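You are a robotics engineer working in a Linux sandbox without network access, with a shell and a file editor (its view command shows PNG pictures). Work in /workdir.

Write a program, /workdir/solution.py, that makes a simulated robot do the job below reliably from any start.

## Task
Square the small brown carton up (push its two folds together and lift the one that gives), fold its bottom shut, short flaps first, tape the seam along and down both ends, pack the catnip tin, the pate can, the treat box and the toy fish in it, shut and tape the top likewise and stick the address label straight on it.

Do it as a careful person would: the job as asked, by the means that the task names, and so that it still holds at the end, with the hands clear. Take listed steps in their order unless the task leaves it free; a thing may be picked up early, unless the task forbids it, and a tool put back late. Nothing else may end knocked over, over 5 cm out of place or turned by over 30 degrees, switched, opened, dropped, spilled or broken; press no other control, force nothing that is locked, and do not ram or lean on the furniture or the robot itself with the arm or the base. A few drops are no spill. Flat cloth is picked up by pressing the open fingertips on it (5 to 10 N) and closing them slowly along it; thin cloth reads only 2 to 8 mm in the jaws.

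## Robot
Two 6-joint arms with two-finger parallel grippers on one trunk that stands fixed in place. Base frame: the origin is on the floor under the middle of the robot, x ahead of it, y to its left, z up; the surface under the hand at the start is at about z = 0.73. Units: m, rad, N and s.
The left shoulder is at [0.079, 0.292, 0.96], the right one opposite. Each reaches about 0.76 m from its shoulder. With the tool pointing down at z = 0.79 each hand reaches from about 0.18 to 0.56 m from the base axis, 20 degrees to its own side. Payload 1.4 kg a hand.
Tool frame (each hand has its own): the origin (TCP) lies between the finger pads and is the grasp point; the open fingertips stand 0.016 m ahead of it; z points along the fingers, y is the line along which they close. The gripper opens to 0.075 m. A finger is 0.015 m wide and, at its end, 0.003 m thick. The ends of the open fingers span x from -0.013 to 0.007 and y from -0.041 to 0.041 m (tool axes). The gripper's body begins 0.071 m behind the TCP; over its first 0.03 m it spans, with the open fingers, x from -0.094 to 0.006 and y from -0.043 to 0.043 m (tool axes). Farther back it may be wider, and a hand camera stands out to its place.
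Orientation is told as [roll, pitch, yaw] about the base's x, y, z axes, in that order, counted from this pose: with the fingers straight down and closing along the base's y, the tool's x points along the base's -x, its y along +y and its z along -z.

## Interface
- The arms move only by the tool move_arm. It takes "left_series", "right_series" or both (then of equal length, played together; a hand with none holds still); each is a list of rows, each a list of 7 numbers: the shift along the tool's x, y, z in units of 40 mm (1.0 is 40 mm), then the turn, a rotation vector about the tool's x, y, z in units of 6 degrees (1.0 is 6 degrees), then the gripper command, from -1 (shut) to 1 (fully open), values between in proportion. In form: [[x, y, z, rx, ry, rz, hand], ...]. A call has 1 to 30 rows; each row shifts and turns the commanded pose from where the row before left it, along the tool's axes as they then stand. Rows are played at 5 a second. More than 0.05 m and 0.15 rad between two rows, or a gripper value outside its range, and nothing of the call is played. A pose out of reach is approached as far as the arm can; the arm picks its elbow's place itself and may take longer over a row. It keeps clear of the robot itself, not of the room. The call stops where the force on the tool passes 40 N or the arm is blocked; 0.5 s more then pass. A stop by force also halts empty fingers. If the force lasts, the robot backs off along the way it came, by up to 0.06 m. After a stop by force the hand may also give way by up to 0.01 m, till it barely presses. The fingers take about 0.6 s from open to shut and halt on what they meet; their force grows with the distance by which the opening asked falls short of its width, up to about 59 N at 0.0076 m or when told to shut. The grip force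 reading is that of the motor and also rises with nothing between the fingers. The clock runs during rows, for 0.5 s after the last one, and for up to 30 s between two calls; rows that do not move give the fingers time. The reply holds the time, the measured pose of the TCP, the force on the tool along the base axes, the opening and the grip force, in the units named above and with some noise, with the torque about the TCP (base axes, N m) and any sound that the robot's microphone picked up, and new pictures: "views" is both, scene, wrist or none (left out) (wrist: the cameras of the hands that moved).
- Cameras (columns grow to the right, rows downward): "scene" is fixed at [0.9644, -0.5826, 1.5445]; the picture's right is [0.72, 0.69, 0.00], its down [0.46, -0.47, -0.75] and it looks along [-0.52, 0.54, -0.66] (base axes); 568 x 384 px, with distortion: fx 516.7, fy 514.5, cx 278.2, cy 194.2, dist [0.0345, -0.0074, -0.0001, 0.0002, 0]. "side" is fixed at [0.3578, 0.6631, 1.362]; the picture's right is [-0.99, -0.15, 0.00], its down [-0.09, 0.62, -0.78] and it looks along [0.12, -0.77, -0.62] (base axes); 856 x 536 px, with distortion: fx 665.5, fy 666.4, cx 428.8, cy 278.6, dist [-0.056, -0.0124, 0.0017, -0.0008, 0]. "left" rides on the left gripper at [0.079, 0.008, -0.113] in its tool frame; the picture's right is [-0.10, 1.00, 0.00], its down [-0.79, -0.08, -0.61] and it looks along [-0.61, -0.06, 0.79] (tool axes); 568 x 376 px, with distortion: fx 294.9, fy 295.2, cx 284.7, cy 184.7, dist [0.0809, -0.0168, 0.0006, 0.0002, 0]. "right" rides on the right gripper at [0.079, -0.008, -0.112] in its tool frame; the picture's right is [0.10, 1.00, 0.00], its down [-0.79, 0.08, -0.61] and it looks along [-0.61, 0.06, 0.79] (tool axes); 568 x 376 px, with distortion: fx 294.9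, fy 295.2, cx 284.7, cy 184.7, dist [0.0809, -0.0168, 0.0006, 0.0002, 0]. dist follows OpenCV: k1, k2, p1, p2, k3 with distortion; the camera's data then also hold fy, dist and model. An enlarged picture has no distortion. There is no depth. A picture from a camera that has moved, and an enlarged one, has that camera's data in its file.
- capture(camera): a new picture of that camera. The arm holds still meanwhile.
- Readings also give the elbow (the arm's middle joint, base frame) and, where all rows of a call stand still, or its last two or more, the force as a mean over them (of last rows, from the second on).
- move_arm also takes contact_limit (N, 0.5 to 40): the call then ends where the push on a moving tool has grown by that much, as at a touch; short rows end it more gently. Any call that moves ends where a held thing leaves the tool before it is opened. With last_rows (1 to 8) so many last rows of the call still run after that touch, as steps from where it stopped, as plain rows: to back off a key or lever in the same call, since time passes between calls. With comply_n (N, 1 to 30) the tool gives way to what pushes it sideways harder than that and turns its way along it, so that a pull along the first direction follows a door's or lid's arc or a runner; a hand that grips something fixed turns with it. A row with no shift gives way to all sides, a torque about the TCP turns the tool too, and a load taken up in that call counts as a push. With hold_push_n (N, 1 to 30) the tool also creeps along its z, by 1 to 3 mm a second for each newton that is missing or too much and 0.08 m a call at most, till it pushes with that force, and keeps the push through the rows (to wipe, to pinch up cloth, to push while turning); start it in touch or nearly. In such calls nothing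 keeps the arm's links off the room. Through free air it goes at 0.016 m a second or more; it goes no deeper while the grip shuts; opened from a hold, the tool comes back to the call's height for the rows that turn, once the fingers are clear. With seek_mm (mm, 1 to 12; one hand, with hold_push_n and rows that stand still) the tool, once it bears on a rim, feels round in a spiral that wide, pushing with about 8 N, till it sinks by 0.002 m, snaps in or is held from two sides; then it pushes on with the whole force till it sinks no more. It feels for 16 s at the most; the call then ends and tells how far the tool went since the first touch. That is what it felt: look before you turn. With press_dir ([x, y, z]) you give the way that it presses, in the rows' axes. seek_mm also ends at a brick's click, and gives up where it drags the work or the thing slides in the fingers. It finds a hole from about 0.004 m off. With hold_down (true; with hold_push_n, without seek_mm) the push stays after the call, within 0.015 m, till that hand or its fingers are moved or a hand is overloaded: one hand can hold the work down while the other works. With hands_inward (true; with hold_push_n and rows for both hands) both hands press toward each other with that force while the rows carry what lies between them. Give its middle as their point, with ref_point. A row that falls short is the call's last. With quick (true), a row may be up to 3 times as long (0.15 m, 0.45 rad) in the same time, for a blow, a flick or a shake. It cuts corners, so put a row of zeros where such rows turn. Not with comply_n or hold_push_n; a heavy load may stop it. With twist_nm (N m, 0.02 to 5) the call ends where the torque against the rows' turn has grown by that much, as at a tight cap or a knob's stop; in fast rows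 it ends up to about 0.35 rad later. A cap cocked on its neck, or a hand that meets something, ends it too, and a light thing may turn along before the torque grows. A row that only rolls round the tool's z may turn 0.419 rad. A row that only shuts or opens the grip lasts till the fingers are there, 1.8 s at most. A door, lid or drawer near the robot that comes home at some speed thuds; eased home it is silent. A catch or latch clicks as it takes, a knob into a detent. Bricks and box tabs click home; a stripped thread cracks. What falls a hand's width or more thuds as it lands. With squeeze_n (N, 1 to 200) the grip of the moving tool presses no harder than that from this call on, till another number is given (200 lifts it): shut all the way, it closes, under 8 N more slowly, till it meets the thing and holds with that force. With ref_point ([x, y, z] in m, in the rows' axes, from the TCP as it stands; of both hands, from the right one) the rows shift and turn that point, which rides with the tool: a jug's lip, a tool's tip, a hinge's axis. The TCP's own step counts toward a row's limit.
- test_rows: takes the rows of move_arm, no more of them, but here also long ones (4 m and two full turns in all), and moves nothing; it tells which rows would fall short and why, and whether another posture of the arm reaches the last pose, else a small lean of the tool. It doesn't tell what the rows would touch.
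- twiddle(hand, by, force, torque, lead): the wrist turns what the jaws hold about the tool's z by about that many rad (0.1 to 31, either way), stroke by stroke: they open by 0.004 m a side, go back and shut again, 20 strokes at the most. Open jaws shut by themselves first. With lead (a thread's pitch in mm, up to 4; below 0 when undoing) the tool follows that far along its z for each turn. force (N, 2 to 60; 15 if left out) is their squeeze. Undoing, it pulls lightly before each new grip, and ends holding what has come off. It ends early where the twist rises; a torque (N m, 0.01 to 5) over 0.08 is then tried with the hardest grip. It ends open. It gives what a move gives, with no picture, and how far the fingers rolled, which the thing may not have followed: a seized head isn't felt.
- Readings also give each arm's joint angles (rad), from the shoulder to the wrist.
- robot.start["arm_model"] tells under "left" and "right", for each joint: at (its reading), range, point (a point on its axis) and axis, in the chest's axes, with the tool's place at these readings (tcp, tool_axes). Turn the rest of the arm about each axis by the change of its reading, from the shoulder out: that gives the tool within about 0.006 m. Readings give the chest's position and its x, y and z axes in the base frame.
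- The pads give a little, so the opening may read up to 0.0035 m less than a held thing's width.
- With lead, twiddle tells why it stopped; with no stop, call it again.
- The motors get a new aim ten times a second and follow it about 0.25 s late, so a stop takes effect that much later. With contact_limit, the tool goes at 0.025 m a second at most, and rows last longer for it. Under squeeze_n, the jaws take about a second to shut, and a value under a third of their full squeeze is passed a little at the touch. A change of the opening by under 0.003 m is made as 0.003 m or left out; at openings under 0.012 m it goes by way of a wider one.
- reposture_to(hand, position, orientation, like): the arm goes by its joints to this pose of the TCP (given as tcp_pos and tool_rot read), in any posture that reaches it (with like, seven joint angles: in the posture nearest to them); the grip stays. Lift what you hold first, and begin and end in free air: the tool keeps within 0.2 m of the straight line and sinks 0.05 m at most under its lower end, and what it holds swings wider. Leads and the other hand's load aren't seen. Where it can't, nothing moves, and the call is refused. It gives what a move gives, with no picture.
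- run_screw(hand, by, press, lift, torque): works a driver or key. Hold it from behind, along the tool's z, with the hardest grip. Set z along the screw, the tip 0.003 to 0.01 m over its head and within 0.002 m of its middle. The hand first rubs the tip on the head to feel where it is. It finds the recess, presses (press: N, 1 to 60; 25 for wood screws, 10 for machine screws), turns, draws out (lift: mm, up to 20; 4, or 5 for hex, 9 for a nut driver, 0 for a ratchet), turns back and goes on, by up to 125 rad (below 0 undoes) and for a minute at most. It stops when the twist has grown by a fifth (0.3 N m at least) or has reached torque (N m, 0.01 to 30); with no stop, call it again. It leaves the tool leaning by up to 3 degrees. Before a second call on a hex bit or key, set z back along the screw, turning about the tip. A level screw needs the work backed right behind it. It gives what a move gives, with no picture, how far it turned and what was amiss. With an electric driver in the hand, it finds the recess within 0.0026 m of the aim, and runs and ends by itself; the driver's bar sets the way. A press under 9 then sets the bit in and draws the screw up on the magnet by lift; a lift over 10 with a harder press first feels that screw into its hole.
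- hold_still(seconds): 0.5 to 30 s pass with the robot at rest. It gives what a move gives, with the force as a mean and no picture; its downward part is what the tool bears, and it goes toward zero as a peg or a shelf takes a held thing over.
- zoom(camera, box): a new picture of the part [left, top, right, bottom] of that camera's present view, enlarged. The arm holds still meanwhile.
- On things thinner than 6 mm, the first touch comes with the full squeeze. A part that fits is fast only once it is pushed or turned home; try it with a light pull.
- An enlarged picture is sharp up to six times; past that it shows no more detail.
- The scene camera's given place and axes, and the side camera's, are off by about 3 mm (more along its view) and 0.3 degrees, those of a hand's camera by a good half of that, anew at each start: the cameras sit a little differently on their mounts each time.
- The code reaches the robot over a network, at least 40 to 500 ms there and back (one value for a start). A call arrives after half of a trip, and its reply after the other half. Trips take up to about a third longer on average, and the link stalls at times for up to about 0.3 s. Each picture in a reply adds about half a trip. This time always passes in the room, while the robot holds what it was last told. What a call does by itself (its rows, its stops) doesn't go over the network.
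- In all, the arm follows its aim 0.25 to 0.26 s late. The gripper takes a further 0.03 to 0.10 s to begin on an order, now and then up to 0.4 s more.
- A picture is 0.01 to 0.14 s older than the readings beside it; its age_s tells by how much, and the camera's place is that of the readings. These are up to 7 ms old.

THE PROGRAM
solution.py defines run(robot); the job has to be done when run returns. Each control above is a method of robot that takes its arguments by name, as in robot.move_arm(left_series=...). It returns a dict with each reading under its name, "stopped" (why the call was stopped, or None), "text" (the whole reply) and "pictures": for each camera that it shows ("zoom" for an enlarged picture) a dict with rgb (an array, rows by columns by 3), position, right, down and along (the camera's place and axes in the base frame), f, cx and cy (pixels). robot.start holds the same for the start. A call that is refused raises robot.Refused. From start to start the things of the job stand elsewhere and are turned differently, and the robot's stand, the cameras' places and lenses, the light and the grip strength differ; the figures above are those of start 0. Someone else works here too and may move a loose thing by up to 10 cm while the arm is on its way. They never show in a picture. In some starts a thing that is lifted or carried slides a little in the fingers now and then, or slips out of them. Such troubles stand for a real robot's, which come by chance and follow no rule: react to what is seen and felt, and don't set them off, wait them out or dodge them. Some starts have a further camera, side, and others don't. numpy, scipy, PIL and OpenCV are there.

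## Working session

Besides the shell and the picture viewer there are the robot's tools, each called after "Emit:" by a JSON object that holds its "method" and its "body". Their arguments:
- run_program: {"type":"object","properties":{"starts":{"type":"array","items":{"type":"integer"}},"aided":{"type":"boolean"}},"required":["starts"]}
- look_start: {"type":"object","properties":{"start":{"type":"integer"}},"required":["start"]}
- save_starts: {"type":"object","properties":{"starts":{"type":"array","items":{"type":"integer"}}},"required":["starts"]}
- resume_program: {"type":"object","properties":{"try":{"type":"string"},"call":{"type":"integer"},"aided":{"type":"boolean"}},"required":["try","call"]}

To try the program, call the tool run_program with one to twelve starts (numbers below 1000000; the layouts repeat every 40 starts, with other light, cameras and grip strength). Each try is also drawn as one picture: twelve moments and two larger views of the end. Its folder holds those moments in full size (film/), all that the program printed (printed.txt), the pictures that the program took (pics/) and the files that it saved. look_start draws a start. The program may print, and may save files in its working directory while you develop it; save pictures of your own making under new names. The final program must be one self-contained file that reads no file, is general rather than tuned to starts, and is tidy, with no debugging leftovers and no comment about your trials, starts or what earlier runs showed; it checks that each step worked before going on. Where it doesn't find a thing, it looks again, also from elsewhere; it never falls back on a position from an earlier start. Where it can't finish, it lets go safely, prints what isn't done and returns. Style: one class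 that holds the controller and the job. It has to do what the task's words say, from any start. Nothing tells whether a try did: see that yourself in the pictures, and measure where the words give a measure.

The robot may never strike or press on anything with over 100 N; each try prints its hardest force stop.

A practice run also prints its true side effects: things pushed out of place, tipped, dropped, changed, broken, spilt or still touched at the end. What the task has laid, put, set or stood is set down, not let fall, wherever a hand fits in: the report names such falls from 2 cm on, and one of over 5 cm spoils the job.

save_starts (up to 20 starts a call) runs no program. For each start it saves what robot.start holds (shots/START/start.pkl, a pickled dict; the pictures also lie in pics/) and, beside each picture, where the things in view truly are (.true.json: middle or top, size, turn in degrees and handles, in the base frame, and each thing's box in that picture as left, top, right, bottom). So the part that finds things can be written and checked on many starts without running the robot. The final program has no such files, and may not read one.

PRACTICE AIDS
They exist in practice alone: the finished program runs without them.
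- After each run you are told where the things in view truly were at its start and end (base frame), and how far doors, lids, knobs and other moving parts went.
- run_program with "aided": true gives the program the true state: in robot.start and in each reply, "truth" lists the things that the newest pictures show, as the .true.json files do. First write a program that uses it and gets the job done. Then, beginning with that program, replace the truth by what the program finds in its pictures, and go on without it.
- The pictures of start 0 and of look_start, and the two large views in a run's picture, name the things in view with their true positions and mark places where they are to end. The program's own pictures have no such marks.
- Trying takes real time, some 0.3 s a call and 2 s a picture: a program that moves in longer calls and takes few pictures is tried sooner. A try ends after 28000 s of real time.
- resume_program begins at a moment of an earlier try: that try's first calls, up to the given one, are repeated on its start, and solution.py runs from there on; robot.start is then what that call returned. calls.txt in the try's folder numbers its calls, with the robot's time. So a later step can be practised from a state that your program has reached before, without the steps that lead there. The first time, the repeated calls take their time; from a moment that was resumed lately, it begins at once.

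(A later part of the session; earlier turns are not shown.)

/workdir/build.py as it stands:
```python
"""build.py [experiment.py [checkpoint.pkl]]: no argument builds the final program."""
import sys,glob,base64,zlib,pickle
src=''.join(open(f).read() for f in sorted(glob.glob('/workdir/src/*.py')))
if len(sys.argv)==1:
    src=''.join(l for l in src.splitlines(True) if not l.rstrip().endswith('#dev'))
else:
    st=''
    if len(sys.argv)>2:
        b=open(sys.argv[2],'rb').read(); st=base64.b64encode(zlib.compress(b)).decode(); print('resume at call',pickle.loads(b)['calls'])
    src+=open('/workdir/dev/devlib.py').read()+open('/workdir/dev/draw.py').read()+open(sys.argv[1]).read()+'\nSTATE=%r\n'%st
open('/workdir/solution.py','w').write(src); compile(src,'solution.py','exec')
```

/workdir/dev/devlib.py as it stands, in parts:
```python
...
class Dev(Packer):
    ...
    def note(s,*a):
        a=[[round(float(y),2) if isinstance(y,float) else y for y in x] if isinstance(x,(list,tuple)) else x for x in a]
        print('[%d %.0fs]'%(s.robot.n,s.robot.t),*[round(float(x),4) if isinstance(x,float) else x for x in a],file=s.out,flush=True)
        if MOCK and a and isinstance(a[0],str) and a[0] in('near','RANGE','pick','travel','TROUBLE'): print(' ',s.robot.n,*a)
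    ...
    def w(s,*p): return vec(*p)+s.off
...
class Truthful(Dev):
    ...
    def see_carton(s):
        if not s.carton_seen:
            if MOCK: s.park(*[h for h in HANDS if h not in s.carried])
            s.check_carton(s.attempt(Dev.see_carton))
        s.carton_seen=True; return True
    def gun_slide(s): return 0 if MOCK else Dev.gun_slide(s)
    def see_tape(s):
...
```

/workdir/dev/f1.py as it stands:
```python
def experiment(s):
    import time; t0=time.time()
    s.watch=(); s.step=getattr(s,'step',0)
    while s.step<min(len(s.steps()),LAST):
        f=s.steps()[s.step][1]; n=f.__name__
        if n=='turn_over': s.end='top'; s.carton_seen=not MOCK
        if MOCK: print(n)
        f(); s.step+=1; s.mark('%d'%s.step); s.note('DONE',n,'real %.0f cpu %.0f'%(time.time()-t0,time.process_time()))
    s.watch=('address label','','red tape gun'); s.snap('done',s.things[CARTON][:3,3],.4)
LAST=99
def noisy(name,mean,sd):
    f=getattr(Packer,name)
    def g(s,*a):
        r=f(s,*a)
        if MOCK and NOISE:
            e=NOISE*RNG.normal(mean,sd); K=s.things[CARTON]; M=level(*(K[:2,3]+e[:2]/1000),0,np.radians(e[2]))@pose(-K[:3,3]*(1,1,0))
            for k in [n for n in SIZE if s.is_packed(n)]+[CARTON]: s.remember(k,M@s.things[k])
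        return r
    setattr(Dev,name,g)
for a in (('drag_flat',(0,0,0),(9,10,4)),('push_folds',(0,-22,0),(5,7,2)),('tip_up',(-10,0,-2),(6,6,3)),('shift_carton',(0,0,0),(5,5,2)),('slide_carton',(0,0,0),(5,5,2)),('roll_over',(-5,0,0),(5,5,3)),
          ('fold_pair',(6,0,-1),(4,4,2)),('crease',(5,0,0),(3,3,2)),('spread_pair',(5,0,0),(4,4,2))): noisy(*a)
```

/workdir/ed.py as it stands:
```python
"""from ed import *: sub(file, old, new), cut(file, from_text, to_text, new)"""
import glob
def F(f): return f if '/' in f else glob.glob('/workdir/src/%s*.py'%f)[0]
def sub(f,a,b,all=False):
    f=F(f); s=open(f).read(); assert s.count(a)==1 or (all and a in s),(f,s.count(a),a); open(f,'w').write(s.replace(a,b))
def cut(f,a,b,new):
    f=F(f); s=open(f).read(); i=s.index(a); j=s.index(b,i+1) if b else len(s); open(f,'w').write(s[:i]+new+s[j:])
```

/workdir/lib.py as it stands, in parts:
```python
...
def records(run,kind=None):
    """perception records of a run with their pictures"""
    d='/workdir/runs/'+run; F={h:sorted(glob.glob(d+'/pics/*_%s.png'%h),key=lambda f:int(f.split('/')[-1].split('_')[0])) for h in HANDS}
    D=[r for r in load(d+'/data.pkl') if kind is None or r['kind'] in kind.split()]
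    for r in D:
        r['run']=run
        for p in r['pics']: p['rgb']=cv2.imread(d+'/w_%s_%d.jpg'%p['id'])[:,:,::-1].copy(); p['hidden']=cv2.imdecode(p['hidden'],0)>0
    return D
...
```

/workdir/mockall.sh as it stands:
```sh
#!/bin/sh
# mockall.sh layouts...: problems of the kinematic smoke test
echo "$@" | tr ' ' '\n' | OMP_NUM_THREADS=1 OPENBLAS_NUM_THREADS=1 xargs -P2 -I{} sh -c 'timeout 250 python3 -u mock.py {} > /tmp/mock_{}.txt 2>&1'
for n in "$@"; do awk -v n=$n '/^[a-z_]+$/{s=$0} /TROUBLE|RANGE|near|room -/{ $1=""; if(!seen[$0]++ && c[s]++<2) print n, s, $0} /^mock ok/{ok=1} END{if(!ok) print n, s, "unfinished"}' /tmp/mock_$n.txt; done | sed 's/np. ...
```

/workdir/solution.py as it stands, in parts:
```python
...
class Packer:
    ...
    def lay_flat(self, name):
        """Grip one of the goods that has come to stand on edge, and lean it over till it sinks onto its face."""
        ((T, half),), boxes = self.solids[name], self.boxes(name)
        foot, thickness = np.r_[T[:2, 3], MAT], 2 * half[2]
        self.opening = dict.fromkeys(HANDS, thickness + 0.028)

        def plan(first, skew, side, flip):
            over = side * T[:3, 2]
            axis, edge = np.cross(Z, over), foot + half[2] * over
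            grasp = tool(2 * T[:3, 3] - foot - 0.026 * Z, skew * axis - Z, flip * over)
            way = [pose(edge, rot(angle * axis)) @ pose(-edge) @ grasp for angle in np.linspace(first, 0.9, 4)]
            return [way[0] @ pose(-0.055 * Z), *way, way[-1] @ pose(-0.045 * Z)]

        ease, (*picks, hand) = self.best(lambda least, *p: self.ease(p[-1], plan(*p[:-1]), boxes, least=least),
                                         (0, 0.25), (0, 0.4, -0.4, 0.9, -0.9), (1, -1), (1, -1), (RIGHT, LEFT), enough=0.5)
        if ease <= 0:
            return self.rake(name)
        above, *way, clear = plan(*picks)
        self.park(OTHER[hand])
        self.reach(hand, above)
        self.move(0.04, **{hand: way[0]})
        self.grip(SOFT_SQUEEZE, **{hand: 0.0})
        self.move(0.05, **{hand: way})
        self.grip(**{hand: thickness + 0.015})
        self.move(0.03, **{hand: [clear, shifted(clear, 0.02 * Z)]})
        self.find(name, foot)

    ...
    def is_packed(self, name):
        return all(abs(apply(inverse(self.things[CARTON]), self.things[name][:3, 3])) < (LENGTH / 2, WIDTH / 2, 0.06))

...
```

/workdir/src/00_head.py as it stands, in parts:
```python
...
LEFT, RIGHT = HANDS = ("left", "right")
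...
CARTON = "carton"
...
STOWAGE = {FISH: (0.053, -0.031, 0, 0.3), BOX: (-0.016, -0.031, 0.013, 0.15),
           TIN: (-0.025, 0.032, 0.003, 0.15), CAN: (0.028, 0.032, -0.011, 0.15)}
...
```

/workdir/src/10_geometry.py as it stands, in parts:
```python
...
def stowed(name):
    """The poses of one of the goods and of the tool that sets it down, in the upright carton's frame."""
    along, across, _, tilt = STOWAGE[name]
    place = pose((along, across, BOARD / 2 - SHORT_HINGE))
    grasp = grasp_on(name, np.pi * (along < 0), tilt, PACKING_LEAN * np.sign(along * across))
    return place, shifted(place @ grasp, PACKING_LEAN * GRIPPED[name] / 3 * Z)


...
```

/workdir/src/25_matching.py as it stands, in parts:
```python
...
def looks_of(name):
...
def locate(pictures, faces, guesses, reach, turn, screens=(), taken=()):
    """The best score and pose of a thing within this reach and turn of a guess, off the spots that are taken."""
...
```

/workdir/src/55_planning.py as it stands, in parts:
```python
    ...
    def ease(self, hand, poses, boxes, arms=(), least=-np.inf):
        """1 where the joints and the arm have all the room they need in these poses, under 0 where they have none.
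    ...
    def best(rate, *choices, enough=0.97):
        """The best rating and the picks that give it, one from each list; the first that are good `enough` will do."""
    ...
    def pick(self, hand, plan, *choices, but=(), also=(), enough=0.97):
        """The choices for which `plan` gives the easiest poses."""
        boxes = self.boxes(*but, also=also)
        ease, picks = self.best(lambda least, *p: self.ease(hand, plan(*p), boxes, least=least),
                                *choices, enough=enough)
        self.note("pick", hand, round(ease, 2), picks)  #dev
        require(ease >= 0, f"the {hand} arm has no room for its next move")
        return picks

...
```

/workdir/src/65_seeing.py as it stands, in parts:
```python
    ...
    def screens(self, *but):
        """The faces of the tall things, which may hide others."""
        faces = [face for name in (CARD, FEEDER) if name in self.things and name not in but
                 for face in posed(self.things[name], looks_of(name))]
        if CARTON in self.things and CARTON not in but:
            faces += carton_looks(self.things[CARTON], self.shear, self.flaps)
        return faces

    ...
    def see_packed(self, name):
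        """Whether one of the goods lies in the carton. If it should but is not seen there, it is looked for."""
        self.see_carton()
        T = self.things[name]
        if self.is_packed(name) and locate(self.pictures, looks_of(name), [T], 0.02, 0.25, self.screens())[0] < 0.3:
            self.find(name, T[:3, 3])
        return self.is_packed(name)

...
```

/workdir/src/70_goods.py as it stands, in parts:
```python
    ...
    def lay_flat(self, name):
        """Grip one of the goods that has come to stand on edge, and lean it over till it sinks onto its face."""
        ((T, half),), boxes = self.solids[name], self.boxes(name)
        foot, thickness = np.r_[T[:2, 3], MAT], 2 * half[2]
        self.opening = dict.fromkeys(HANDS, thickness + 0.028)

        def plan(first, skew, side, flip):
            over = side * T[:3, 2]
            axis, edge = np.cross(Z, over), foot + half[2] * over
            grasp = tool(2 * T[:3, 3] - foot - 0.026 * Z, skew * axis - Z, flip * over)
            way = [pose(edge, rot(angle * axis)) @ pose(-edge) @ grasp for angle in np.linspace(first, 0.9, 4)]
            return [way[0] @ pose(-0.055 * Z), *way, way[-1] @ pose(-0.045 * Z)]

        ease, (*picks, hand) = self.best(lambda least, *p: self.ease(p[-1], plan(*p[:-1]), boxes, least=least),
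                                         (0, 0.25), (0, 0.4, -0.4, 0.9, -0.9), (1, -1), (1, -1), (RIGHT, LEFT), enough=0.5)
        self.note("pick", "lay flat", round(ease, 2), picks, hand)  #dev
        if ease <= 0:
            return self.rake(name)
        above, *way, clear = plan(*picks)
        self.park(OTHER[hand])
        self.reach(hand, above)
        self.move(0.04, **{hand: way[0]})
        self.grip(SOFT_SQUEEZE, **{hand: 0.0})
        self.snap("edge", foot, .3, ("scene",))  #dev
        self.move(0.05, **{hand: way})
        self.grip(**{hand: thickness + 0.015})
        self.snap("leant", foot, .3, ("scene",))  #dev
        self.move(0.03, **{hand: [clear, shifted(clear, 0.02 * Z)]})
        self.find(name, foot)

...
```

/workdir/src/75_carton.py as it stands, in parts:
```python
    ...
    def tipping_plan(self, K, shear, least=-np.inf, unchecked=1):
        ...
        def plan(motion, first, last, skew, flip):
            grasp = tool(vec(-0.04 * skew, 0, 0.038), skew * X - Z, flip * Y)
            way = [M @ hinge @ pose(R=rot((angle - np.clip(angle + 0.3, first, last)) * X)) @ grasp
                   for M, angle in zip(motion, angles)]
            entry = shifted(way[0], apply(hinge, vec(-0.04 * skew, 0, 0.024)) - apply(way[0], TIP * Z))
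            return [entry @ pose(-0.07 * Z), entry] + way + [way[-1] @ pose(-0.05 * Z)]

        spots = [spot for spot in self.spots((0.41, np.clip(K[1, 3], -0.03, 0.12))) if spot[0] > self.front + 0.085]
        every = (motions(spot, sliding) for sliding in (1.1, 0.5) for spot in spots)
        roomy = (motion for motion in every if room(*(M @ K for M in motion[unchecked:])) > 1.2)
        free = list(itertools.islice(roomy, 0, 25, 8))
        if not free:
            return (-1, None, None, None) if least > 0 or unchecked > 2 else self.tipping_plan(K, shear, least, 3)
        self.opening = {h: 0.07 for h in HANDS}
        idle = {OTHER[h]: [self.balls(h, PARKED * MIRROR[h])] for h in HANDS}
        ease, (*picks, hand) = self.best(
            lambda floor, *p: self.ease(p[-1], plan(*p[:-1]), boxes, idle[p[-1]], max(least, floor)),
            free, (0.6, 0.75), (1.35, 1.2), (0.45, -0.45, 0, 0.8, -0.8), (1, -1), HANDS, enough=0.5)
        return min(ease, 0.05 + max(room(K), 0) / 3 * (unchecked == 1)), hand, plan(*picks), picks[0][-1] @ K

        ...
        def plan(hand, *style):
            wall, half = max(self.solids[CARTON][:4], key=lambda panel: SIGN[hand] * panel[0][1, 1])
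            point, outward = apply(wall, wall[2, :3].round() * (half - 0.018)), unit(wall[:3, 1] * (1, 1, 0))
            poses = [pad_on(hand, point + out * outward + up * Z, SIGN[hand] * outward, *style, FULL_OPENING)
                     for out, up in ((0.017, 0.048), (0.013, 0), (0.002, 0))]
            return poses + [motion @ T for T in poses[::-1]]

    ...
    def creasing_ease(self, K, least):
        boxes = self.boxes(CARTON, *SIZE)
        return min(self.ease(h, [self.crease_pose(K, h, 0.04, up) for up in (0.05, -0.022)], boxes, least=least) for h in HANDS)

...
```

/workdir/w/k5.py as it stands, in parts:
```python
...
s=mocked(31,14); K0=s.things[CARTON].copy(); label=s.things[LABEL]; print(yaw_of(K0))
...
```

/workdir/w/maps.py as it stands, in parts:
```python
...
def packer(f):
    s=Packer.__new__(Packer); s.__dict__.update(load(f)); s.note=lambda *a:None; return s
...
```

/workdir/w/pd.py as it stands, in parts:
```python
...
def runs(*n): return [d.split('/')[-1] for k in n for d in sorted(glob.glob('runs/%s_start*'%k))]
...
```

```bash
cd /workdir && cat > /tmp/e.py <<'E'
from ed import *
cut('70','        ease, (*picks, hand) = self.best(lambda least, *p: self.ease(p[-1], plan(*p[:-1])','        self.note("pick", "lay flat"','''        ease, (*picks, hand) = self.best(
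            lambda least, *p: self.ease(p[-1], plan(*p[:-1]), boxes, least=least),
            (0, 0.25), (0, 0.4, -0.4, 0.9, -0.9), (1, -1), (1, -1), (RIGHT, LEFT), enough=0.5)
''')
sub('75','boxes, least=least) for h in HANDS)','''boxes, least=least)
                   for h in HANDS)''')
sub('/workdir/dev/devlib.py',"    def gun_slide(s):","    def see_packed(s,name): return s.see_carton() and s.is_packed(name) if MOCK else Dev.see_packed(s,name)\n    def gun_slide(s):")
E
./r /tmp/e.py; python3 build.py dev/f1.py && NOISE=1 sh mockall.sh 4 31 26 39 6 13 15 7 2>&1 | grep -v -E "travel left room -0.00|near \{'arms"; cat > w/t3.py <<'E'
from lib import *
from w.pd import *
for run in runs('070')+runs('071'):
    out=[]
    for r in [r for r in records(run,'carton') if r['state']['step']==10][:1]:
        p=packer(r); p.record=lambda *a:0; p.views=lambda: r['pics']; p.carton_seen=False; p.find=lambda n,near: out.append('FIND '+n)
        out+=[p.see_packed(n) for n in STOWAGE]
        out+=[round(float(locate(p.pictures, looks_of(n), [p.things[n]], 0.02, 0.25, p.screens())[0]),2) for n in STOWAGE]
    # false positives: empty carton
    for r in [r for r in records(run,'carton') if r['state']['step']==9 and r['state']['flaps'][0].max()<-.3 and len(r['pics'])==2][:1]:
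        p=packer(r); p.record=lambda *a:0; p.views=lambda: r['pics']; p.carton_seen=False; p.see_carton()
        out+=['empty']+[round(float(locate(p.pictures, looks_of(n), [p.things[CARTON]@stowed(n)[0]], 0.02, 0.25, p.screens())[0]),2) for n in STOWAGE]
    print(run,*out,flush=True)
E
./r w/t3.py
```

```text
31 stick_label  TROUBLE the carton stands in the way of the label take_label < lay_label < achieve
070_start101 True True True True 0.5 0.56 0.7 0.61 empty 0.12 0.12 0.13 0.11
070_start106
070_start119 True True True True 0.66 0.49 0.65 0.65 empty 0.0 0.0 0.0 0.0
070_start135 True True True True 0.65 0.6 0.65 0.65 empty 0.04 0.21 0.16 0.17
070_start151 True True True True 0.53 0.59 0.66 0.68 empty 0.13 0.19 0.18 0.15
070_start44
070_start49 True True True True 0.72 0.51 0.62 0.63 empty 0.14 0.17 0.16 0.14
070_start51 True True True True 0.63 0.5 0.57 0.62 empty 0.2 0.21 0.26 0.23
070_start57 FIND treat box True True True True 0.75 0.0 0.48 0.37 empty 0.0 0.0 0.0 0.0
070_start65 True True True True 0.54 0.5 0.61 0.63 empty 0.12 0.13 0.14 0.16
070_start68 True True True True 0.68 0.5 0.63 0.61 empty 0.15 0.25 0.27 0.23
070_start81
071_start108 True True True True 0.69 0.55 0.63 0.61 empty 0.14 0.16 0.17 0.17
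071_start121 True True True True 0.58 0.57 0.67 0.63 empty 0.17 0.21 0.2 0.22
071_start146 True True True True 0.69 0.57 0.65 0.68 empty 0.13 0.23 0.16 0.14
071_start159 True True True True 0.68 0.61 0.62 0.62 empty 0.15 0.18 0.16 0.17
071_start191 True True True True 0.53 0.57 0.65 0.66 empty 0.21 0.28 0.29 0.29
071_start46 True True True True 0.53 0.61 0.63 0.61 empty 0.12 0.22 0.23 0.2
071_start48 True True True True 0.72 0.46 0.61 0.63 empty 0.23 0.32 0.27 0.22
071_start53 True True True True 0.66 0.52 0.61 0.65 empty 0.16 0.19 0.19 0.15
071_start75 True True True True 0.65 0.58 0.62 0.6 empty 0.14 0.23 0.17 0.17
071_start84 True True True True 0.66 0.61 0.59 0.61 empty 0.21 0.24 0.23 0.2
071_start87 True True True True 0.68 0.52 0.6 0.65 empty 0.16 0.19 0.17 0.15
071_start97 True True True True 0.67 0.63 0.61 0.62 empty 0.16 0.17 0.14 0.14
```

```bash
cd /workdir && sed -i 's/self.screens())\[0\] < 0.3:/self.screens())[0] < 0.35:/' src/65_seeing.py && python3 build.py && cp -r src dev/src_072 && cp solution.py dev/final_072.py && grep -c . solution.py && grep -n -E "self\.(note|snap|err|record|troubled)|MOCK|#dev" solution.py
```

```text
2125
863:        self.errors = {h: np.zeros(16) for h in HANDS}
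890:        return true_pose(hand, self.joints(hand), self.errors[hand])
894:        return true_pose(hand, self.goal[hand], self.errors[hand])
897:        return true_joints(hand, T, self.errors[hand])
943:            astray = max(apart(self.here(h), true_pose(h, tracks[h][index], self.errors[h]))[0] for h in HANDS)
1021:        errors = self.errors[hand]
1035:        errors = self.errors[hand]
1051:        offsets = self.errors[hand][:6] * (0, 0, 0, 1, 1, 1)
1198:        return [dict(picture, pose=true_pose(h, q, self.errors[h]) @ self.mount[h], tint=self.tint[h])
1205:            self.errors[hand], self.mount[hand] = fit_arm(hand, sights[hand], self.mount[hand], self.grid_shift)
```

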